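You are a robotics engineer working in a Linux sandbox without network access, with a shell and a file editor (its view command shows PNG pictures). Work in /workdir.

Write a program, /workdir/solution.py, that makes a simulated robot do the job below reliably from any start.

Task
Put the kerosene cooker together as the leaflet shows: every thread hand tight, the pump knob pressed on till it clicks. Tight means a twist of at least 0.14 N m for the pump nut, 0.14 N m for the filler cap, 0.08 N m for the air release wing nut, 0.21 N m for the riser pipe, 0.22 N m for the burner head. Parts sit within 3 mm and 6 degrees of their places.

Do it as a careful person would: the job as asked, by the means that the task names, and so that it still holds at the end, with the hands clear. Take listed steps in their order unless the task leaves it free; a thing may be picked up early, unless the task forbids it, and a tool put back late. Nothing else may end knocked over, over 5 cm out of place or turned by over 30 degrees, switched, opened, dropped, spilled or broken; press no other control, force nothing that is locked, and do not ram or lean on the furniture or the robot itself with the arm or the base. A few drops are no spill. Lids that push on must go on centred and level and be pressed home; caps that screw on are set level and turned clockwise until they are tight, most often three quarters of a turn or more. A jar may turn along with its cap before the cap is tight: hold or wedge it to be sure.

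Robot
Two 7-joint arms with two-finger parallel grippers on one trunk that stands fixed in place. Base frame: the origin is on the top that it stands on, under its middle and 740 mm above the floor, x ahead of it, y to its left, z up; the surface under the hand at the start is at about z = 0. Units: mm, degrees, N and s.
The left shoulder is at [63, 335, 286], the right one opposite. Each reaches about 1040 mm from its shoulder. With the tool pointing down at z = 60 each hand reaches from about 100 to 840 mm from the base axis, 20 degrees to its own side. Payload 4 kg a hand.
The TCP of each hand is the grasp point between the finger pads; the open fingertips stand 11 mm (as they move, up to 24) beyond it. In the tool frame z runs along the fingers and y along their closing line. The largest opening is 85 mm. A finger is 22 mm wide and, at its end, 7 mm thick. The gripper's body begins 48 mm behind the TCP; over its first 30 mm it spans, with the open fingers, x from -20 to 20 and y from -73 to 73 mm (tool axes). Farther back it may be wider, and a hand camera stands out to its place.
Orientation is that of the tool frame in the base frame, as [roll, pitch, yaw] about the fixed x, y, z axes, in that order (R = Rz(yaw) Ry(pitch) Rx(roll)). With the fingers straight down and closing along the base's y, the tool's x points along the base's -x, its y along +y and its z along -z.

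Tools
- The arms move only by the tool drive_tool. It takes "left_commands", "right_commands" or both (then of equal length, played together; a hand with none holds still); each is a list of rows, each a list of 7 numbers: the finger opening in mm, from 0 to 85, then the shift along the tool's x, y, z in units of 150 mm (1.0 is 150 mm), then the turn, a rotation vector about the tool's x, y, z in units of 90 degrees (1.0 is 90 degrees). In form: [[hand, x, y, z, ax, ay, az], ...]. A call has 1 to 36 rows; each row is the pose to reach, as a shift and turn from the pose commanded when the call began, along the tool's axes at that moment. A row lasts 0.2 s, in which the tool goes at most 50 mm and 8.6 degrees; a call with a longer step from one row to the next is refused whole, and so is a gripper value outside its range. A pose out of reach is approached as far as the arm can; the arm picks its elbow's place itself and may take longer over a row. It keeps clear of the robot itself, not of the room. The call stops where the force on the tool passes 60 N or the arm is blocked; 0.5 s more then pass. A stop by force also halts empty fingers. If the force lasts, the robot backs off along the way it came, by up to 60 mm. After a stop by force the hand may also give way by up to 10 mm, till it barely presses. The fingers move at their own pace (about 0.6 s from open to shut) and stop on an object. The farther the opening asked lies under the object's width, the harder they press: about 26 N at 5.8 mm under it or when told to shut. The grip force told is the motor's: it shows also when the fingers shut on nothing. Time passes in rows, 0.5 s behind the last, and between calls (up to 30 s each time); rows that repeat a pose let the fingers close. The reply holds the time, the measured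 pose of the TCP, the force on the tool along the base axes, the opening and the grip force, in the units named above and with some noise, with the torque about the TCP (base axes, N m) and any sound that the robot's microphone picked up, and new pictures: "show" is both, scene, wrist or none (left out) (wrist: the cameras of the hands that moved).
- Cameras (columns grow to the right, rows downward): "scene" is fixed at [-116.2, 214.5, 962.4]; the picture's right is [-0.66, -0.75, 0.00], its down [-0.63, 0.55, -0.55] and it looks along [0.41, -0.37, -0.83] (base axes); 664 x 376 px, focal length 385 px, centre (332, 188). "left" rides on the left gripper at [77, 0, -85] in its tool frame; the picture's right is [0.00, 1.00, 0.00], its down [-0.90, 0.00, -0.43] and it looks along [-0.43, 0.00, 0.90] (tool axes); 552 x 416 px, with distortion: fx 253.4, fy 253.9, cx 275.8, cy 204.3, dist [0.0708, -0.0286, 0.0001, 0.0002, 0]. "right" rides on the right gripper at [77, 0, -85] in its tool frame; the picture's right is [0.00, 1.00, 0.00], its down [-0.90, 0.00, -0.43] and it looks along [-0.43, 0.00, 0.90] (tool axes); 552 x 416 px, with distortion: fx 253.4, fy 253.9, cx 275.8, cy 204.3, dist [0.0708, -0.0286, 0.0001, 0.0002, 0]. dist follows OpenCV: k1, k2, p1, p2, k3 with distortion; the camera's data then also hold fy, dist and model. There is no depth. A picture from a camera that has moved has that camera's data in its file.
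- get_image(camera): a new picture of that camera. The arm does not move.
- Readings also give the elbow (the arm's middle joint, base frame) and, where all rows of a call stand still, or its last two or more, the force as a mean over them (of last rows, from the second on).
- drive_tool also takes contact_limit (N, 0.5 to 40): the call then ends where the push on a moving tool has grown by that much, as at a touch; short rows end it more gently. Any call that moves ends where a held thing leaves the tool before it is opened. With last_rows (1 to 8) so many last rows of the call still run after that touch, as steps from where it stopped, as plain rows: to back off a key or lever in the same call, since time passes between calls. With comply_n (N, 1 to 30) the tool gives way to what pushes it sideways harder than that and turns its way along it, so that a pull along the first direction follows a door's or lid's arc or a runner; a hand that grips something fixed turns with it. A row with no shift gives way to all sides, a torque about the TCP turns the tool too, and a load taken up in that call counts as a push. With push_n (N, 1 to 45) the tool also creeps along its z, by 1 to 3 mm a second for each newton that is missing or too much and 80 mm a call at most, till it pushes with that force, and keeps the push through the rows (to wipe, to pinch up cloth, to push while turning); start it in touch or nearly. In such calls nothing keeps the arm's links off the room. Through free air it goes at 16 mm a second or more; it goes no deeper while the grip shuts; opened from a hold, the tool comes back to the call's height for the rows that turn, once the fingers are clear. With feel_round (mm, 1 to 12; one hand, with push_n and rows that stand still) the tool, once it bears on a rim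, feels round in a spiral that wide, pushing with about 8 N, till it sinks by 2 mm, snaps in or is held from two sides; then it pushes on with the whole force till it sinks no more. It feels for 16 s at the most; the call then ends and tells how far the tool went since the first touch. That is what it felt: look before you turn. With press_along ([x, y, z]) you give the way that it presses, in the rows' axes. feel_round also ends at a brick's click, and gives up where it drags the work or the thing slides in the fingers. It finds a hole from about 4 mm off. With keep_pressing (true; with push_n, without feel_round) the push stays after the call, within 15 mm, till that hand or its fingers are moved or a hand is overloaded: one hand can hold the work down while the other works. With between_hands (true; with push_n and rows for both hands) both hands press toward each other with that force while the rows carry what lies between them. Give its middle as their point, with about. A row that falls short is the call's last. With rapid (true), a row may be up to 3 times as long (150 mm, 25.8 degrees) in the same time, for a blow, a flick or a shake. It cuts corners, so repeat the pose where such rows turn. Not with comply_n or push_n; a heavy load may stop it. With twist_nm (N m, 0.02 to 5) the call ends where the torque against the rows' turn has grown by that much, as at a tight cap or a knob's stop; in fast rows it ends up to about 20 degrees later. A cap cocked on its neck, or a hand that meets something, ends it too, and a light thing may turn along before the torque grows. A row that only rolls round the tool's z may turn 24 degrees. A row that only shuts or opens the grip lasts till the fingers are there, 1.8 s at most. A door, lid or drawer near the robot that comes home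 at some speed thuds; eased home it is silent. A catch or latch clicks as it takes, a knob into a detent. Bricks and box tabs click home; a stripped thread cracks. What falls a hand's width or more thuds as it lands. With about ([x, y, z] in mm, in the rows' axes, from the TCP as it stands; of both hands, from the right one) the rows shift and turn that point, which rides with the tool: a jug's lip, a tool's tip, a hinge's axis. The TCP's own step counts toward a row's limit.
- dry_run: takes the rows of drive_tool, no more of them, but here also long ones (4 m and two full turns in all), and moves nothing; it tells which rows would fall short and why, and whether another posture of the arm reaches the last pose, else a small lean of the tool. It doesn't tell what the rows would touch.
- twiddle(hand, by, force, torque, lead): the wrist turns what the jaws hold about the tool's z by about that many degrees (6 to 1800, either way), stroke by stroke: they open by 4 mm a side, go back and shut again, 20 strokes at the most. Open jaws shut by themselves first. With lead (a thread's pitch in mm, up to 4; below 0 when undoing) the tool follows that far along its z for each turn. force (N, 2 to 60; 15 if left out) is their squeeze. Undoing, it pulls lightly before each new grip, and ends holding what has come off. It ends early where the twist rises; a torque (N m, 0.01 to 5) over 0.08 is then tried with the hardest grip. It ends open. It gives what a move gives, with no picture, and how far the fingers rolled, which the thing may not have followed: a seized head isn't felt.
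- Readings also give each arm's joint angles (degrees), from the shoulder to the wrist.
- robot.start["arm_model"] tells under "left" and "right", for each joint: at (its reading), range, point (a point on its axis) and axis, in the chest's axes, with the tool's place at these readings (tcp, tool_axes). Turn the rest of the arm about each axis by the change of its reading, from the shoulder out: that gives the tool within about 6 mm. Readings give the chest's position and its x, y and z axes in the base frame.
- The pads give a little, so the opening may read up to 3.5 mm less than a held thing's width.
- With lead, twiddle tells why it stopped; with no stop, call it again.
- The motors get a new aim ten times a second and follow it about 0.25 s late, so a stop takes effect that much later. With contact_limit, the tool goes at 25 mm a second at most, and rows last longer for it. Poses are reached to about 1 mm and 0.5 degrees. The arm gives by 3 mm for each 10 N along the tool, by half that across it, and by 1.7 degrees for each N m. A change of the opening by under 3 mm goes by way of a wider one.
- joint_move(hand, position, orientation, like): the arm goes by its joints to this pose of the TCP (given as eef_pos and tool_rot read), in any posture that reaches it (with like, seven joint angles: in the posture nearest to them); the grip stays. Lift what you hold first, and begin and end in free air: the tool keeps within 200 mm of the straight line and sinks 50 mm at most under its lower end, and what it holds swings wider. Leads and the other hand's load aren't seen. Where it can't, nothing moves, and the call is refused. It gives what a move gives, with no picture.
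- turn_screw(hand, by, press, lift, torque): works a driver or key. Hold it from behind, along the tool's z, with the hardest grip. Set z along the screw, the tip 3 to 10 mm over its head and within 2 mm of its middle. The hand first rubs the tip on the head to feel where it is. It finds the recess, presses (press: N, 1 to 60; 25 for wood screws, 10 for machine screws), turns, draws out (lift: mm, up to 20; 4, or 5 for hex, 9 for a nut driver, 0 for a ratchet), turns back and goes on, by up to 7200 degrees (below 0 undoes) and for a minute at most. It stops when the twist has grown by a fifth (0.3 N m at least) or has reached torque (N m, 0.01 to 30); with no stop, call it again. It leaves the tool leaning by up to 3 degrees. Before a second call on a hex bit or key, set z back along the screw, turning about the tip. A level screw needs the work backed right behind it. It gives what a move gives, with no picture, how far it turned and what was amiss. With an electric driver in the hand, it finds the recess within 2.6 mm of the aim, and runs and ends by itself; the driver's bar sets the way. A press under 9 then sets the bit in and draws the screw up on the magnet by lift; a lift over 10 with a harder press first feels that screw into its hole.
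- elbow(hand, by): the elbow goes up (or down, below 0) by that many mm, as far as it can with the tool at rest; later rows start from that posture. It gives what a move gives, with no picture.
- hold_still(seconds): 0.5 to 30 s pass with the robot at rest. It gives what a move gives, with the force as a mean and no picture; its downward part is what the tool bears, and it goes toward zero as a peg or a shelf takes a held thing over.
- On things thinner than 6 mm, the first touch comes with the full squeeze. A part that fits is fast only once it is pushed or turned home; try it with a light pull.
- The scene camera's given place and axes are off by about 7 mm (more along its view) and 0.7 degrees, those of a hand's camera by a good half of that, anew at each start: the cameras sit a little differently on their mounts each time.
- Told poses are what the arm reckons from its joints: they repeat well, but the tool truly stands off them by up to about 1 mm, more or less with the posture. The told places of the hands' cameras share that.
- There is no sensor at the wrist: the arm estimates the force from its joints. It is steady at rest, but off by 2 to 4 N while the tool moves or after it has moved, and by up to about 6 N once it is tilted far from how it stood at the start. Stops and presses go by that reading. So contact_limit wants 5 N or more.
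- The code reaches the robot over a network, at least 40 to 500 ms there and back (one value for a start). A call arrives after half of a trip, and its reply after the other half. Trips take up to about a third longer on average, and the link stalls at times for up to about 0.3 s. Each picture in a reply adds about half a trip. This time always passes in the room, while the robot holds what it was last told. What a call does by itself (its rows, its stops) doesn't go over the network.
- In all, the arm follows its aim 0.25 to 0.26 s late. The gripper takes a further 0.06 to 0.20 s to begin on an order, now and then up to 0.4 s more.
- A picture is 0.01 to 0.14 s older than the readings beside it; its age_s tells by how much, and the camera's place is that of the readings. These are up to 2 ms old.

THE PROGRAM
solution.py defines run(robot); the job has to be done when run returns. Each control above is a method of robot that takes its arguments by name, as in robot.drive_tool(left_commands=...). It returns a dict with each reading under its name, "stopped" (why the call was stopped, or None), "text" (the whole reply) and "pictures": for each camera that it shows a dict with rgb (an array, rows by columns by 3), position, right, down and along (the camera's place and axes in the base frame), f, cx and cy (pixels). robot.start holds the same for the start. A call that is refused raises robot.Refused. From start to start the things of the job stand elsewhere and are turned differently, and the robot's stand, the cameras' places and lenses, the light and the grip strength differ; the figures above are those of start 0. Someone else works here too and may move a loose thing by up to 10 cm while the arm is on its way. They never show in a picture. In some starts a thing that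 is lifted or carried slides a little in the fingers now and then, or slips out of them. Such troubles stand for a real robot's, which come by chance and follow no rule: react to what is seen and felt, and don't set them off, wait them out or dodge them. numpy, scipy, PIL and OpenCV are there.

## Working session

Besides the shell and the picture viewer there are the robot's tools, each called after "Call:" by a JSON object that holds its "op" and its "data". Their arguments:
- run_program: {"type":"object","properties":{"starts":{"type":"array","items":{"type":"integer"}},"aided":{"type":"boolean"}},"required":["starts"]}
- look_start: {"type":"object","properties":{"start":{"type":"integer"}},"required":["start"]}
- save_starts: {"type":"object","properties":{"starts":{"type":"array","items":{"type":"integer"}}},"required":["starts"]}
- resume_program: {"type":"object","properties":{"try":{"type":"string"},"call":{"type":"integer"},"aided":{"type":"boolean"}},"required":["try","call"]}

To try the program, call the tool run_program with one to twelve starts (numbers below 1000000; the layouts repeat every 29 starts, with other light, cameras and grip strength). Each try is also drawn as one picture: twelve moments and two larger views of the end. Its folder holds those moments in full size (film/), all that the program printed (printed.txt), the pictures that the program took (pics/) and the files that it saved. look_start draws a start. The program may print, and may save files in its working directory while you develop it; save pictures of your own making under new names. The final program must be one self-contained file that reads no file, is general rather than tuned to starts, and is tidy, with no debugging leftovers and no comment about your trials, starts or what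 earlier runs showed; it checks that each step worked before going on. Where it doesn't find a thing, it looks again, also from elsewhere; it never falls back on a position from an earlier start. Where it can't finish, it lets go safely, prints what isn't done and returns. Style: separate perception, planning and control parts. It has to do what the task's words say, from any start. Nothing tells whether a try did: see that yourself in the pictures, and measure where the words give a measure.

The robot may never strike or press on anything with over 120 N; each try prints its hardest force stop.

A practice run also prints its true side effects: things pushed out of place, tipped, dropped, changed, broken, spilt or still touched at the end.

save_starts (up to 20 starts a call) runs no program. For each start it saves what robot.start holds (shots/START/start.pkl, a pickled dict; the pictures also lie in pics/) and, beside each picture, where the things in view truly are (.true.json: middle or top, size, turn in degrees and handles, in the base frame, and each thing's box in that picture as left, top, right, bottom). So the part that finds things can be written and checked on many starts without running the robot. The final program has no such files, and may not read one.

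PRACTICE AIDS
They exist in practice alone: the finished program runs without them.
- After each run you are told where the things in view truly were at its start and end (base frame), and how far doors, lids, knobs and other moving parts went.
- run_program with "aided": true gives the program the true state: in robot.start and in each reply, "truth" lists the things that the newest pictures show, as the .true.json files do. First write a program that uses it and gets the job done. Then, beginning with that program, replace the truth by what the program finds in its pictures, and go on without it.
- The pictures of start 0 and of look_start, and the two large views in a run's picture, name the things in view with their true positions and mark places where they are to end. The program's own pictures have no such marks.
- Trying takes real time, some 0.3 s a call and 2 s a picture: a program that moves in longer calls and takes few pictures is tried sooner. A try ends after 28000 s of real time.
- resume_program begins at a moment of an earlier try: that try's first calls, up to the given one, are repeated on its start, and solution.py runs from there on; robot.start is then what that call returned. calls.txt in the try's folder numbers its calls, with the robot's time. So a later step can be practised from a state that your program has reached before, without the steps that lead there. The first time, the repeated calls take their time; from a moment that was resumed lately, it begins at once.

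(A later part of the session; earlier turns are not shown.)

```bash
cd /workdir; cat tmp/h5b.txt | cut -c1-130; grep -n "inner\|outer" runs/018_start9/log.txt | head; sed -n '/== inner/,$p' runs/018_start9/log.txt | cut -c1-200 | head -70
```

```text
018_start4
  29 oker leg true ( 0.7  0.1) 0 q0.81 (-0.0 -0.1) r 0.0 | q0.81 ( 0.0 -0.1) r 0.0 | q0.81 (-3.5  5.8) r 1.6 n140
  30 oker leg true ( 0.6 -0.1) 1 q0.78 (-0.1 -0.1) r-0.0 | q0.77 (-0.0 -0.4) r-0.0 | q0.82 (-6.5  1.7) r-3.3 n140
  34 oker leg true ( 2.1  0.3) 0 q0.85 ( 0.1  0.1) r-0.0 | q0.85 (-0.0  0.6) r 0.0 | q0.86 (-4.8  3.2) r-1.5 n134
  35 oker leg true ( 2.2  0.0) 1 q0.82 ( 0.1  0.0) r 0.0 | q0.84 (-0.0  0.7) r 0.0 | q0.86 (-4.8  2.1) r-2.2 n134
  36 oker leg true ( 2.1 -0.4) 1 q0.83 (-0.1  0.0) r-0.0 | q0.84 (-0.1  0.9) r-0.0 | q0.85 (-4.5  2.1) r-2.1 n134
  37 oker leg true ( 1.1 -0.3) 1 q0.79 (-0.1 -0.0) r-0.0 | q0.79 (-0.1  1.1) r-0.0 | q0.86 (-4.8  1.1) r-3.1 n134
  38 oker leg true ( 0.5 -1.4) 0 q0.80 (-0.0  0.0) r-0.0 | q0.79 (-0.1  0.5) r-0.0 | q0.84 (-4.5  2.0) r-1.9 n134
  39 oker leg true ( 0.1 -0.7) 1 q0.77 ( 0.0  0.0) r-0.0 | q0.77 (-0.1  0.3) r-0.0 | q0.84 (-6.8  1.2) r-3.9 n134
  40 oker leg true (-0.1 -1.7) 1 q0.80 (-0.1 -0.1) r-0.0 | q0.82 (-0.1 -0.5) r-0.0 | q0.84 (-5.6  0.7) r-2.6 n134
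  41 oker leg true (-0.4 -2.0) 1 q0.74 (-0.1 -0.0) r-0.0 | q0.76 (-0.1 -0.6) r-0.0 | q0.81 (-6.1  4.2) r-1.0 n134
  42 oker leg true (-0.2 -3.5) 0 q0.74 (-0.1 -0.0) r-0.0 | q0.77 (-0.0 -1.0) r-0.0 | q0.81 (-3.3  1.1) r-0.9 n133
  49 oker leg true ( 2.0 -1.2) 89 q0.83 (-0.1  0.0) r-0.0 | q0.91 (-0.1 -1.3) r-0.0 | q0.93 (-0.3  3.0) r-2.7 n149
  54 oker leg true ( 1.1 -0.3) 0 q0.69 (-0.0 -0.0) r-0.0 | q0.70 ( 0.0  0.7) r-0.0 | q0.65 (-2.9  4.1) r 0.5 n128
  55 oker leg true ( 1.2  0.3) 0 q0.68 ( 0.1  0.1) r 0.0 | q0.69 ( 0.0  0.4) r-0.0 | q0.64 (-5.5  0.0) r-3.3 n129
  59 oker leg true ( 1.2 -0.5) 0 q0.72 ( 0.0  0.0) r 0.0 | q0.72 ( 0.0  0.0) r 0.0 | q0.75 (-3.6  5.8) r 1.6 n139
  60 oker leg true ( 0.7 -0.7) 0 q0.72 ( 0.0 -0.0) r 0.0 | q0.72 ( 0.0 -0.1) r 0.0 | q0.74 (-6.5  6.2) r-0.5 n139
  64  support true ( 1.8 -0.1) 0 q0.57 ( 0.8  0.1) r 0.0 | q0.51 ( 0.4  0.4) r 0.0 | q0.63 ( 1.3 -0.5) r-0.5 n625
  65  support true ( 1.3  0.5) 0 q0.58 ( 0.9  0.1) r 0.0 | q0.51 ( 0.5  0.6) r 0.1 | q0.63 ( 1.3 -0.4) r-0.6 n625
018_start18
  24 ller cap true ( 0.5 -1.2) 0 q0.80 ( 0.0  0.1) r-0.0 | q0.80 (-0.0  0.1) r-0.0 | q0.82 (-1.1  1.8) r-0.4 n133
  27 ller cap true ( 0.4 -0.6) 0 q0.78 (-0.1  0.0) r-0.0 | q0.78 (-0.0 -0.0) r-0.0 | q0.78 (-1.5  2.2) r-1.7 n135
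  28 ller cap true (-0.1 -0.5) 0 q0.77 (-0.1  0.0) r-0.0 | q0.77 (-0.0 -0.0) r-0.0 | q0.76 (-1.5  2.1) r-1.6 n136
  32 oker leg true ( 1.0  2.3) 1 q0.69 ( 0.1  0.1) r 0.0 | q0.69 ( 0.0  0.6) r 0.0 | q0.67 ( 0.2 -0.9) r-0.9 n137
  33 oker leg true ( 0.0  1.8) 0 q0.67 ( 0.1  0.0) r 0.0 | q0.67 ( 0.0  0.7) r 0.0 | q0.65 (-2.7  1.3) r-1.5 n137
  37 oker leg true (-0.7 -0.2) 0 q0.81 (-0.1 -0.0) r-0.0 | q0.86 (-0.1 -1.7) r-0.0 | q0.85 (-6.0  4.8) r 0.0 n138
  38 oker leg true (-0.6  0.3) 1 q0.78 ( 0.0  0.0) r 0.0 | q0.80 ( 0.0 -1.1) r 0.0 | q0.85 (-4.8  0.3) r-2.2 n138
  39 oker leg true (-1.4 -0.4) 1 q0.80 (-0.1  0.0) r-0.0 | q0.83 (-0.1 -1.4) r-0.0 | q0.85 (-5.0  1.3) r-1.7 n138
  40 oker leg true (-1.1  0.4) 1 q0.77 (-0.0  0.0) r-0.0 | q0.80 (-0.0 -1.1) r-0.0 | q0.86 (-5.8  1.2) r-2.3 n138
  41 oker leg true (-0.8 -2.1) 1 q0.81 (-0.0 -0.0) r 0.0 | q0.82 ( 0.0 -2.8) r-0.0 | q0.84 (-5.2  1.0) r-0.9 n137
  42 oker leg true (-0.9 -2.3) 1 q0.79 (-0.0 -0.0) r-0.0 | q0.80 (-0.0 -2.4) r-0.0 | q0.85 (-5.5 -1.0) r-2.6 n137
  43 oker leg true (-2.0 -3.0) 0 q0.78 (-0.1 -0.0) r-0.0 | q0.80 ( 0.0 -3.5) r-0.0 | q0.84 (-6.0  1.2) r-0.9 n138
  44 oker leg true (-1.7 -2.8) 0 q0.75 (-0.0  0.0) r-0.0 | q0.81 ( 0.0 -3.2) r-0.0 | q0.86 (-5.4 -3.0) r-3.3 n138
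  45 oker leg true (-1.7 -3.3) 0 q0.76 (-0.0  0.0) r-0.0 | q0.76 ( 0.0 -3.8) r-0.0 | q0.82 (-5.1 -0.0) r-0.7 n137
  48 oker leg true ( 0.2 -0.6) 0 q0.85 (-0.0 -0.0) r 0.0 | q0.86 (-0.0 -0.7) r 0.0 | q0.85 (-3.9  3.8) r 0.1 n135
  49 oker leg true ( 0.7 -0.2) 1 q0.81 (-0.0 -0.0) r 0.0 | q0.81 (-0.0 -0.1) r 0.0 | q0.85 (-3.6  0.3) r-2.1 n135
  50 oker leg true ( 0.4  2.4) 1 q0.77 (-0.0 -0.0) r 0.0 | q0.83 (-0.1  2.4) r-0.0 | q0.84 (-3.8  4.1) r-1.5 n135
  51 oker leg true ( 0.7  2.6) 1 q0.75 (-0.0 -0.0) r-0.0 | q0.80 (-0.1  2.4) r-0.0 | q0.83 (-4.7  4.0) r-2.2 n135
  55 oker leg true ( 0.9 -0.3) 0 q0.82 (-0.0  0.0) r-0.0 | q0.82 (-0.0  0.1) r-0.0 | q0.84 (-4.0  5.7) r 1.4 n141
  56 oker leg true ( 0.9 -0.7) 0 q0.83 (-0.1  0.0) r-0.0 | q0.83 (-0.1 -0.1) r-0.0 | q0.82 (-8.1  3.8) r-3.3 n141
  60 oker leg true ( 1.2  0.6) 0 q0.77 (-0.0  0.0) r-0.0 | q0.79 (-0.0  0.5) r-0.0 | q0.72 (-5.8 -2.1) r-5.2 n135
  61 oker leg true ( 0.6  0.5) 0 q0.78 (-0.0  0.0) r-0.0 | q0.77 (-0.1  0.5) r-0.0 | q0.68 (-5.6 -2.1) r-5.0 n136
  65  support true ( 0.8  1.8) 1 q0.63 ( 0.6  0.8) r-0.5 | q0.62 ( 0.5  0.9) r-0.5 | q0.66 ( 0.6  1.1) r-0.9 n1113
  66  support true (-0.1  2.1) 0 q0.63 ( 0.6  0.8) r-0.5 | q0.63 ( 0.5  0.9) r-0.5 | q0.66 ( 0.5  1.1) r-0.9 n1114
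018_start3
  42 oker leg true (-0.4 -0.5) 0 q0.74 (-0.0 -0.1) r 0.0 | q0.74 ( 0.0 -1.2) r 0.0 | q0.67 (-4.9  0.9) r-1.5 n135
  43 oker leg true ( 0.6 -0.5) 0 q0.72 (-0.0 -0.1) r 0.0 | q0.72 (-0.0 -1.3) r 0.0 | q0.66 (-3.8 -1.0) r-2.2 n136
  44 oker leg true (-0.2  0.3) 1 q0.73 (-0.0 -0.0) r 0.0 | q0.74 (-0.0 -1.2) r 0.0 | q0.68 (-4.9  0.9) r-1.4 n137
  45 oker leg true (-0.1  0.1) 1 q0.74 (-0.0 -0.0) r 0.0 | q0.75 (-0.0 -1.2) r 0.0 | q0.69 (-4.7  0.9) r-1.3 n136
  49 oker leg true ( 0.1 -0.1) 1 q0.63 (-0.0  0.0) r-0.0 | q0.67 (-0.0 -1.6) r-0.0 | q0.70 (-8.8 -2.3) r-5.5 n135
  50 oker leg true (-0.2 -1.0) 0 q0.61 ( 0.0  0.0) r 0.0 | q0.65 (-0.0 -1.6) r 0.0 | q0.68 (-8.4 -2.3) r-5.3 n135
  51 oker leg true ( 0.0 -0.3) 0 q0.64 (-0.0 -0.0) r 0.0 | q0.69 (-0.0 -1.4) r-0.0 | q0.68 (-9.6 -2.4) r-6.2 n135
  52 oker leg true ( 0.1 -0.2) 1 q0.71 ( 0.0  0.0) r-0.0 | q0.73 (-0.0 -1.3) r-0.0 | q0.58 (-8.4 -1.0) r-4.8 n134
  53 oker leg true ( 0.3 -2.5) 1 q0.67 (-0.0  0.0) r-0.0 | q0.68 (-0.0 -3.6) r-0.0 | q0.65 (-5.8 -1.7) r-2.3 n136
  54 oker leg true (-0.3 -2.5) 1 q0.72 (-0.0  0.0) r-0.0 | q0.75 ( 0.0 -3.6) r-0.0 | q0.73 (-5.4 -2.7) r-2.8 n132
  55 oker leg true (-0.7 -7.7) 0 q0.67 (-0.1 -0.0) r-0.0 | q0.70 ( 0.0 -7.6) r-0.0 | q0.70 (-5.0 -2.0) r 0.7 n132
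  56 oker leg true (-1.6 -7.4) 0 q0.66 (-0.1 -0.0) r-0.0 | q0.71 ( 0.0 -7.7) r-0.0 | q0.59 (-6.5 13.6) r-6.7 n136
  57 oker leg true (-1.7 -9.8) 1 q0.77 (-0.0  0.0) r-0.0 | q0.76 ( 0.0 -10.6) r-0.0 | q0.74 (-6.9 14.0) r-1.5 n131
  60 oker leg true ( 1.6 -0.2) 1 q0.68 (-0.1 -0.1) r-0.0 | q0.71 (-0.0 -0.8) r-0.0 | q0.69 (-6.6 -2.2) r-4.8 n136
  61 oker leg true ( 0.8 -0.7) 0 q0.68 (-0.1 -0.1) r 0.0 | q0.70 (-0.0 -0.8) r 0.0 | q0.69 (-7.8 -2.5) r-5.5 n134
  62 oker leg true ( 1.3 -1.0) 0 q0.70 (-0.1 -0.0) r-0.0 | q0.71 (-0.0 -0.7) r-0.0 | q0.66 (-7.8 -1.1) r-5.1 n135
  63 oker leg true ( 0.9 -0.8) 0 q0.71 (-0.0 -0.0) r 0.0 | q0.73 ( 0.0 -0.6) r 0.0 | q0.65 (-7.3 -3.3) r-6.0 n134
  64 oker leg true ( 0.3 -3.0) 0 q0.66 (-0.0 -0.0) r 0.0 | q0.67 ( 0.0 -2.6) r 0.0 | q0.67 (-2.1 -1.9) r-0.8 n135
  65 oker leg true ( 0.6 -2.5) 0 q0.70 (-0.0 -0.0) r-0.0 | q0.71 ( 0.0 -2.5) r 0.0 | q0.61 (-6.5 -4.1) r-4.8 n134
  66 oker leg true (-0.7 -5.1) 1 q0.70 (-0.0  0.0) r-0.0 | q0.73 ( 0.0 -4.2) r-0.0 | q0.73 (-4.2 -4.8) r-3.2 n137
  67 oker leg true (-0.4 -4.5) 1 q0.69 (-0.0  0.0) r-0.0 | q0.71 (-0.0 -4.2) r-0.0 | q0.71 (-4.3 -4.8) r-3.2 n134
  68 oker leg true (-2.6 -4.8) 3 q0.65 (-0.1 -0.0) r-0.0 | q0.68 (-0.0 -2.9) r-0.0 | q0.78 (-6.4  0.1) r-1.9 n136
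160: 764.6 #226 == inner burner cap cpu 78 mem 309 18:48:43
165: 776.3 #230 SEARCH inner burner cap [ 542.5 -596.1   10.5]
 764.6 #226 == inner burner cap cpu 78 mem 309 18:48:43
 764.6 #226   plan ('R', np.float64(2.4), 'lean 0', None) 0.5s
 775.2 #229   went right [ 542.5 -596.1  152.6] 2 tres 0.0 [-29.  40.   1.  77.  -1.  63.  -0.]
 776.3 #230   find_again v49 urner cap q0.39 n108 [ 542.7 -597.4   10.5] t180.0 moved [ 0.2 -1.3 -0.1] [([543.0, -597.0, 11.0], 0)] 0.2s
 776.3 #230 SETBACK it isn't where it was seen [ 542.5 -596.1   10.5] confirm<take
 776.3 #230 SEARCH inner burner cap [ 542.5 -596.1   10.5]
 785.9 #231   went right [ 554.5 -593.   315. ] 1 tres 0.0 [-29.  36.  -2.  55.   1.  90. 149.]
 805.0 #234   went right [ 475.  -550.8  315. ] 1 tres 0.0 [ -28.   22.    0.   77.    0.   81. -150.]
 806.2 #235   small 0.5s 
      urner cap q0.56 n77 [ 542.7 -597.3   10.4] t0.0
 806.2 #235   plan ('R', np.float64(2.4), 'lean 0', None) 0.4s
 817.7 #237   went right [ 542.7 -597.3  152.6] 1 tres 0.0 [-29.  40.  -0.  77.   0.  63.  -1.]
 818.9 #238   find_again v52 urner cap q0.47 n65 [ 542.3 -596.8   10.5] t0.0 moved [-0.4  0.5  0. ] [([543.0, -597.0, 11.0], 0)] 0.2s
 822.5 #240   find_again v53 urner cap q0.53 n154 [ 542.2 -596.8   10.5] t0.0 moved [-0.1 -0.   0. ] [([543.0, -597.0, 11.0], 0)] 0.4s
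 826.2 #241   probe 10 False left 0.3 part  [-0.2, 2.1, 1.0]
 829.9 #243   lifted 26.4 23.3 [-0.1 -0.  32.7]
 835.5 #245   went right [ 411.8 -119.   250.7] 2 tres 0.0 [30. 17. -1. 97.  0. 66. -1.]
 836.6 #246   find_in_hand v54 q0.67 n64 d[-0.3  0.   4.7] r[ 0.   4.9 -0. ] at [ 410.3 -119.8  224.1] [([412.0, -119.0, 226.0], 1)] 0.2s
 836.6 #246   find_cooker v54 q0.60 n615 d[-0.7 -0.1 -0. ] at [ 411.1 -119.2   -0. ] -90.0 [([411.0, -119.0, 57.0], 0, -90.0)] 0.2s
 840.6 #248   went right [ 414.2 -117.4  255.2] 2 tres 0.0 [30. 21. -2. 91.  1. 73. -1.]
 841.8 #249   find_in_hand v55 q0.70 n64 d[ 0.1  0.  -0. ] r[-0.  0.  0.] at [ 411.7 -119.   228.3] [([413.0, -118.0, 230.0], 4)] 0.2s
 841.8 #249   find_cooker v55 q0.59 n666 d[ 0.2 -0.   0. ] at [ 411.3 -119.2   -0. ] -89.9 [([411.0, -119.0, 57.0], 0, -90.0)] 0.2s
 845.1 #251   find_in_hand v56 q0.63 n64 d[-0.2 -0.  -0. ] r[ 0. -0.  0.] at [ 411.1 -119.7  210.5] [([412.0, -118.0, 212.0], 4)] 0.2s
 845.1 #251   find_cooker v56 q0.56 n670 d[-0.1 -0.3  0. ] at [ 411.2 -119.5   -0. ] -89.9 [([411.0, -119.0, 57.0], 0, -90.0)] 0.2s
 849.9 #253   probe 6 True left 4.7 part [ 410.7 -120.   181.8] [0.9, 1.8, 0.8]
 851.5 #254 ABORT
 851.5 #254 END cpu 84 18:50:16
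```

```bash
cd /workdir; sed -n '/== priming/,/== burner head/p' runs/018_start0/log.txt | cut -c1-190 | head -70; cat h4.py; cat plib.py
```

```text
 460.6 #159 == priming dish cpu 82 mem 317 18:40:59
 460.6 #159   plan ('R', np.float64(2.0), 'lean 0', None) 0.3s
 469.4 #162   went right [ 538.4 -528.7  138.6] 2 tres 0.0 [-18.  54.   2.  56.   6.  93.  18.]
 470.2 #163   find_again v42 ming dish q0.52 n232 [ 485.1 -529.4   14.8] t16.8 moved [ 2.4 -1.2  0. ] [([482.0, -529.0, 14.0], 21)] 0.2s
 470.2 #163   plan ('R', np.float64(1.8), 'lean 0', None) 0.6s
 473.8 #165   went right [ 524.  -524.5  144.7] 1 tres 0.0 [-14.  46.  10.  71.   1.  79. -17.]
 474.6 #166   find_again v43 ming dish q0.49 n230 [ 485.3 -529.4   14.1] t11.8 moved [ 0.2  0.  -0.7] [([482.0, -529.0, 14.0], 21)] 0.2s
 476.9 #168   find_again v44 ming dish q0.49 n548 [ 482.3 -528.8   12.8] t26.5 moved [-3.   0.6 -1.3] [([482.0, -529.0, 14.0], 21)] 0.4s
 476.9 #168   plan ('R', np.float64(2.7), 'lean 0', None) 0.9s
 481.7 #170   went right [ 539.1 -525.8  138.3] 1 tres 0.0 [-17.  56.   1.  53.   8.  96. -13.]
 482.5 #171   find_again v45 ming dish q0.51 n235 [ 485.1 -529.3   14.6] t15.2 moved [ 2.8 -0.5  1.8] [([482.0, -529.0, 14.0], 21)] 0.2s
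 482.5 #171   plan ('R', np.float64(1.8), 'lean 0', None) 0.5s
 486.6 #173   went right [ 520.8 -530.6  145.5] 1 tres 0.0 [-20.  45.   2.  71.   4.  78. -42.]
 487.4 #174   find_again v46 ming dish q0.52 n228 [ 482.5 -528.7   13.2] t21.9 moved [-2.6  0.6 -1.4] [([482.0, -529.0, 14.0], 21)] 0.3s
 487.4 #174 SETBACK the pictures of it don't agree None take
 487.4 #174   plan ('R', np.float64(2.5), 'lean 0', None) 1.1s
 495.9 #176   went right [ 530.2 -529.9  142.5] 1 tres 0.0 [-19.  51.  -1.  62.   9.  88.  65.]
 496.7 #177   find_again v47 ming dish q0.50 n218 [ 475.  -532.1    6.5] t0.0 moved [-7.5 -3.3 -6.7] [([482.0, -529.0, 14.0], 21)] 0.2s
 496.7 #177   plan ('R', np.float64(4.0), 'lean 0', None) 0.7s
 502.9 #179   went right [ 475.  -532.1  149.2] 1 tres 0.0 [-25.  30.   1.  97.  -1.  53.  -3.]
 503.7 #180   find_again v48 ming dish q0.50 n233 [ 483.  -528.6   14.5] t0.0 moved [8.  3.5 8. ] [([482.0, -529.0, 14.0], 21)] 0.2s
 503.7 #180   plan ('R', np.float64(2.0), 'lean 0', None) 0.5s
 506.3 #182   went right [ 483.  -528.6  150.2] 1 tres 0.0 [-24.  31.   1.  96.  -1.  54.  -4.]
 507.1 #183   find_again v49 ming dish q0.55 n221 [ 481.3 -526.3    6.5] t0.0 moved [-1.7  2.2 -8. ] [([482.0, -529.0, 14.0], 21)] 0.2s
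 507.1 #183   plan ('R', np.float64(4.0), 'lean 0', None) 0.6s
 509.8 #185   went right [ 481.3 -526.3  149.2] 1 tres 0.0 [-24.  30.   1.  97.  -1.  53.  -4.]
 510.5 #186   find_again v50 ming dish q0.49 n232 [ 483.1 -528.2   14.5] t0.0 moved [ 1.8 -1.9  8. ] [([482.0, -529.0, 14.0], 21)] 0.2s
 510.5 #186 SETBACK the pictures of it don't agree None take
 510.5 #186   plan ('R', np.float64(2.1), 'lean 0', None) 0.5s
 513.1 #188   went right [ 483.1 -528.2  150.2] 1 tres 0.0 [-25.  31.   1.  96.  -1.  53.  -4.]
 513.9 #189   find_again v51 ming dish q0.50 n233 [ 483.  -528.6   14.5] t0.0 moved [-0.1 -0.3  0. ] [([482.0, -529.0, 14.0], 21)] 0.2s
 516.3 #191   find_again v52 ming dish q0.59 n551 [ 481.7 -528.7   12.3] t25.3 moved [-1.3 -0.2 -2.2] [([482.0, -529.0, 14.0], 21)] 0.5s
 516.3 #191   plan ('R', np.float64(2.9), 'lean 0', None) 1.1s
 522.3 #193   went right [ 535.9 -525.8  139. ] 1 tres 0.0 [-18.  55.   1.  56.   7.  94. -13.]
 523.1 #194   find_again v53 ming dish q0.51 n235 [ 485.5 -529.2   14.7] t15.0 moved [ 3.8 -0.5  2.4] [([482.0, -529.0, 14.0], 21)] 0.2s
 523.1 #194   plan ('R', np.float64(1.9), 'lean 0', None) 0.4s
 527.8 #196   went right [ 520.3 -533.4  145.8] 1 tres 0.0 [-22.  45.  -0.  71.   4.  79. -62.]
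 528.6 #197   find_again v54 ming dish q0.52 n228 [ 482.9 -528.6   13.9] t21.2 moved [-2.6  0.6 -0.8] [([482.0, -529.0, 14.0], 21)] 0.2s
 528.6 #197   plan ('R', np.float64(2.3), 'lean 0', None) 1.0s
 537.2 #199   went right [ 530.3 -527.1  141.1] 1 tres 0.0 [-19.  50.  -1.  63.   8.  87.  49.]
 538.0 #200   find_again v55 ming dish q0.48 n230 [ 481.3 -529.4   14.5] t0.0 moved [-1.5 -0.9  0.6] [([482.0, -529.0, 14.0], 21)] 0.2s
 538.0 #200 SETBACK the pictures of it don't agree None take
 538.0 #200   plan ('R', np.float64(2.0), 'lean 0', None) 0.5s
 543.2 #202   went right [ 481.3 -529.4  150.2] 1 tres 0.0 [-24.  31.   2.  96.  -1.  53.  -4.]
 544.0 #203   find_again v56 ming dish q0.51 n233 [ 483.  -528.5   14.5] t0.0 moved [ 1.7  1.  -0. ] [([482.0, -529.0, 14.0], 21)] 0.3s
 546.4 #205   find_again v57 ming dish q0.54 n554 [ 482.4 -528.8   12.9] t19.9 moved [-0.7 -0.3 -1.5] [([482.0, -529.0, 14.0], 21)] 0.5s
 546.4 #205   plan ('R', np.float64(2.4), 'lean 0', None) 1.5s
 552.4 #207   went right [ 526.6 -525.1  143.3] 1 tres 0.0 [-18.  49.   1.  65.   6.  85. -26.]
 553.2 #208   find_again v58 ming dish q0.49 n234 [ 485.5 -529.5   14.9] t12.2 moved [ 3.1 -0.8  1.9] [([482.0, -529.0, 14.0], 21)] 0.2s
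 553.2 #208   plan ('R', np.float64(1.9), 'lean 0', None) 0.5s
 558.2 #210   went right [ 511.9 -540.4  147.5] 1 tres 0.0 [-24.  42.   1.  75.   0.  74. -72.]
 559.0 #211   find_again v59 ming dish q0.44 n231 [ 484.1 -530.5   15.7] t24.6 moved [-1.4 -1.   0.8] [([482.0, -529.0, 14.0], 21)] 0.2s
 559.0 #211   plan ('R', np.float64(1.7), 'lean 0', None) 0.5s
 566.0 #213   went right [ 540.5 -529.9  139.1] 1 tres 0.0 [-18.  55.  -0.  55.   8.  94.  17.]
 566.8 #214   find_again v60 ming dish q0.52 n232 [ 486.9 -529.4   15.3] t17.5 moved [ 2.9  1.1 -0.4] [([482.0, -529.0, 14.0], 21)] 0.2s
 566.8 #214 SETBACK the pictures of it don't agree None take
 566.8 #214 IMPASSE the priming dish could not be mounted
 566.8 #214 == burner head cpu 103 mem 317 18:43:09
exec(open('rp.py').read())
ims=[]
for run,nos in (('018_start14',(28,29,63)),('018_start9',(49,52,53)),('018_start0',(42,44,46,47,52,57))):
  R=Rec(run)
  for no in nos:
    views,thing,sc=R.args('find_again',no); r=find_again(views,thing,sc); v=views[-1]
    cm=colour_match(views,r.kind,r.pose,sc)
    half=int(1.5*r.kind.radius*253/np.linalg.norm(v.eye-r.middle))
    ims.append(cv2.resize(draw(v,[(r.kind.solids,r.pose)],r.middle,half,z=6),(420,420))); cv2.putText(ims[-1],'%d q%.2f c%.2f t%.0f'%(no,r.quality,cm,tilt_of(r.pose)),(3,15),0,0.6,(0,255,255),1)
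cv2.imwrite('tmp/a.png',grid(ims,4))
exec(open('pre.py').read())
def linkages(k):
    s=pickle.load(open(f'shots/{k}/start.pkl','rb'))
    return [Linkage(s['arm_model'][h],np.array(s['chest position'])) for h in('left','right')], s['pictures']['scene']['position']
def play(room,L,tank,things):
    pl=Planner(room,L); last=None; out=[]
    for step in STEPS:
        t0=time.time(); c=[t for t in things if t.kind is step.kind]
        if not c: out.append(step.kind.name[-6:]+' -'); room.add(Thing(step.kind,tank.pose@step.place)); continue
        th=min(c,key=lambda t:flat_distance(t.middle,tank.middle)); things.remove(th); s=step.kind.name[-6:]; may=tilt_of(th.pose)+10
        for _ in range(4):
            p=pl.choose(th,step,tank.pose,may,last)
            if p is None: s+=' NONE'; break
            last=p.linkage; lean=tilt_of(p.grip.pose@turn(X,180))*np.sign(-p.grip.pose[0,2])
            s+=f" {'LR'[L.index(last)]}{p.cost:.1f}"+(f'^{lean:.0f}' if abs(lean)>1 else '')
            if p.spot is None:
                if step.thread: room.refresh(without=th); s+=' w%d'%pl.seating(last,p.grip,step,tank.pose)[2]
                break
            room.remove(th); th=Thing(th.kind,p.spot); room.add(th); may=tilt_of(p.spot)-45; s+=f'>({p.spot[0,3]:.0f},{p.spot[1,3]:.0f},t{tilt_of(p.spot):.0f})'
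        room.remove(th); room.add(Thing(step.kind,tank.pose@step.place))
        if time.time()-t0>8: s+=' %.0fs'%(time.time()-t0)
        out.append(s)
    return ' | '.join(out)
def scene(k):
    r=f'016_start{k}'; al,_=load_cal(r); L,mast=linkages(k); room=Room([l.foot for l in L])
    for v in al:
        if v.tag in('first','survey','tank'): room.carve(v)
    things=[Thing(KINDS[n],p,q) for n,p,q in pickle.load(open(f'runs/{r}/all.pkl','rb'))]; room.add(*things)
    return room,L,things
def tank_of(k):
    for f in sorted(glob.glob(f'shots/{k}/pics/*.true.json')):
        J=json.load(open(f)); T=J if isinstance(J,list) else J['things']
        for t in T:
            if t['name']=='cooker tank': return shift(*t['centre'][:2])@turn(Z,t['yaw'])
```

```bash
cd /workdir; for s in 14 9 0 18; do echo "--- $s"; grep -E "==|stroke|MEASURE|lifted" runs/018_start$s/log.txt | awk '/==/{k=$0; p=0} /lifted/{l=$0} /stroke|MEASURE/{if(!p){print k; print l; p=1}; print}' | cut -c1-170 | awk '!/stroke/ || /RESISTED/ || ($4+0>900)'; done
```

```text
--- 14
 492.2 #158 == filler cap cpu 70 mem 304 18:40:00
 508.7 #167   lifted 34.3 20.3 [ 0.1 -0.  27. ]
 566.7 #185   stroke 960/1080  twist 0.06 [ 367.  -111.3  112.5] [ 79.2 -63.4]
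 577.6 #188   stroke 1089/1080 RESISTED twist -0.10 [ 368.4 -110.1  112.8] [-44.1 -39.6]
 583.6 #191   stroke 1094/1080 RESISTED twist -0.05 [ 367.  -110.2  112.5] [-87.6  52. ]
 587.7 #194   MEASURE [(' tank', 66.0, [0.0, 113.0]), ('r cap', -102.0, [86.0, 103.0]), (' pipe', 47.0, [0.0, 63.0])] 156.4
 600.6 #196   MEASURE 0.14 the twist at the wrist rose to the torque asked for 1.0 2 hd 154 51.6 [(' tank', 66.0, [0.0, 113.0]), ('r cap', -101.0, [86.0, 103.0]), (' pipe
 613.5 #198   MEASURE 0.24000000000000002 the twist at the wrist rose to the torque asked for 1.0 2 hd 154 51.6 [(' tank', 66.0, [0.0, 113.0]), ('r cap', -102.0, [86.0, 1
 660.0 #221 == riser pipe cpu 76 mem 304 18:44:07
 713.6 #246   lifted 27.5 24.3 [ 0.3 -0.  26.6]
 803.1 #288   stroke 960/1080  twist 0.04 [390.4 -62.2 116.1] [-23.4  88.9]
 810.7 #291   stroke 1040/1080  twist 0.03 [390.4 -61.7 116.3] [ 13.3 112.6]
 818.2 #294   stroke 1120/1080  twist 0.01 [390.  -61.9 115.4] [ 52.7 136.8]
 826.6 #297   stroke 1193/1080 RESISTED twist 0.03 [389.3 -61.7 115.5] [ 63.9 135.7]
 833.6 #300   stroke 1233/1080  twist 0.19 [388.9 -62.3 114.9] [ 72.2 107.6]
 841.0 #303   stroke 1310/1080 RESISTED twist 0.00 [388.7 -62.6 114.4] [ 66.6 141.8]
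 848.0 #306   stroke 1350/1080  twist 0.15 [388.8 -62.3 115. ] [ 75.5 109.1]
--- 9
 317.8 #84 == riser pipe cpu 53 mem 309 18:36:31
 333.8 #92   lifted 27.9 19.7 [-0.1 -0.  26.5]
 395.8 #111   stroke 960/1080  twist 0.01 [ 413.2 -119.5  115.7] [ 79.7 -63.1]
 410.5 #114   stroke 1200/1080  twist 0.29 [ 413.6 -118.9  114.9] [  -9.7 -124.1]
 426.3 #117   stroke 1440/1080 RESISTED twist 0.32 [ 413.4 -118.8  114.9] [ -38.5 -144.2]
 437.0 #120   stroke 1480/1080  twist 0.01 [ 413.2 -119.   114.7] [-85.8  22.5]
 450.6 #123   stroke 1720/1080 RESISTED twist 0.38 [ 413.5 -118.7  115.5] [ -45.8 -149.7]
 460.0 #126   stroke 1760/1080  twist 0.26 [ 413.3 -118.9  114.9] [-88.1  21.4]
 473.8 #129   stroke 2000/1080  twist -0.01 [ 413.2 -119.4  114.7] [ -52.  -154.4]
 487.2 #135   MEASURE [(' tank', -89.0, [0.0, 113.0]), (' pipe', -159.0, [89.0, 152.0])] 153.3
 494.6 #137   MEASURE 0.21 None 20.0 1 hd 133 42.4 [(' tank', -89.0, [0.0, 113.0]), (' pipe', -159.0, [89.0, 152.0])]
 509.2 #139   MEASURE 0.31 None 20.0 2 hd 108 41.2 [(' tank', -89.0, [0.0, 113.0]), (' pipe', -159.0, [89.0, 152.0])]
 559.0 #162 == burner head cpu 60 mem 309 18:43:19
 643.8 #191   lifted 50.0 23.7 [-0.2 -0.  54.2]
 705.6 #210   stroke 960/1200  twist 0.12 [ 412.2 -119.   195.3] [ 88.8 -70.9]
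 717.8 #213   stroke 1109/1200 RESISTED twist -0.01 [ 411.4 -118.6  194.8] [-59.2 -58.8]
 726.0 #216   stroke 1111/1200 RESISTED twist -0.02 [ 410.3 -118.   195.5] [-94.9  60.6]
 731.6 #219   MEASURE [(' tank', -90.0, [0.0, 113.0]), (' pipe', -156.0, [89.0, 152.0])] 151.0
 745.2 #221   MEASURE 0.22 the twist at the wrist rose to the torque asked for 1.0 2 hd 147 74.9 [(' tank', -90.0, [0.0, 113.0]), (' pipe', -155.0, [89.0, 152.0])]
 759.0 #223   MEASURE 0.32 the twist at the wrist rose to the torque asked for 2.0 2 hd 138 73.5 [(' tank', -90.0, [0.0, 113.0]), (' pipe', -162.0, [89.0, 152.0])]
--- 0
 289.4 #87 == riser pipe cpu 69 mem 317 18:35:58
 383.5 #131   lifted 27.6 25.9 [ 0.1 -0.  26.7]
 440.0 #150   stroke 960/1080  twist 0.04 [ 320.9 -141.2  115.8] [ 84.7 -57.1]
 450.3 #153   stroke 1075/1080 RESISTED twist 0.07 [ 320.3 -140.6  114.8] [-49.6 -27.7]
 456.4 #156   stroke 1083/1080 RESISTED twist 0.09 [ 321.1 -140.3  115.4] [-91.   43.9]
 566.8 #214 == burner head cpu 103 mem 317 18:43:09
 581.2 #222   lifted 49.7 25.2 [ 0.5 -0.  53.4]
 634.9 #240   stroke 920/1200  twist 0.08 [ 320.3 -140.1  195.3] [ 64.2 -92.6]
 645.6 #243   stroke 1079/1200 RESISTED twist -0.22 [ 320.1 -140.1  194.9] [-56.1 -64.1]
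 652.4 #246   stroke 1088/1200 RESISTED twist -0.13 [ 320.8 -140.3  194.8] [-102.4   42.9]
--- 18
 219.6 #55 == filler cap cpu 55 mem 293 18:33:58
 294.5 #77   lifted 34.3 30.2 [ 3.2 -0.  28.2]
 438.5 #131   stroke 960/1080  twist 0.01 [ 230.  -425.7  114.9] [ 15.9 -15.6]
 446.4 #134   stroke 1020/1080  twist -0.03 [ 229.6 -426.8  114.6] [ 16.3 -16.1]
 455.1 #137   stroke 1080/1080  twist 0.29 [ 229.5 -426.7  113.8] [ 16.4 -15.7]
 461.8 #140   stroke 1082/1080 RESISTED twist 0.02 [ 230.7 -425.4  114.5] [ 5.8 19. ]
 467.2 #143   stroke 1083/1080 RESISTED twist -0.05 [ 230.6 -425.5  114.2] [ 5.6 21. ]
```

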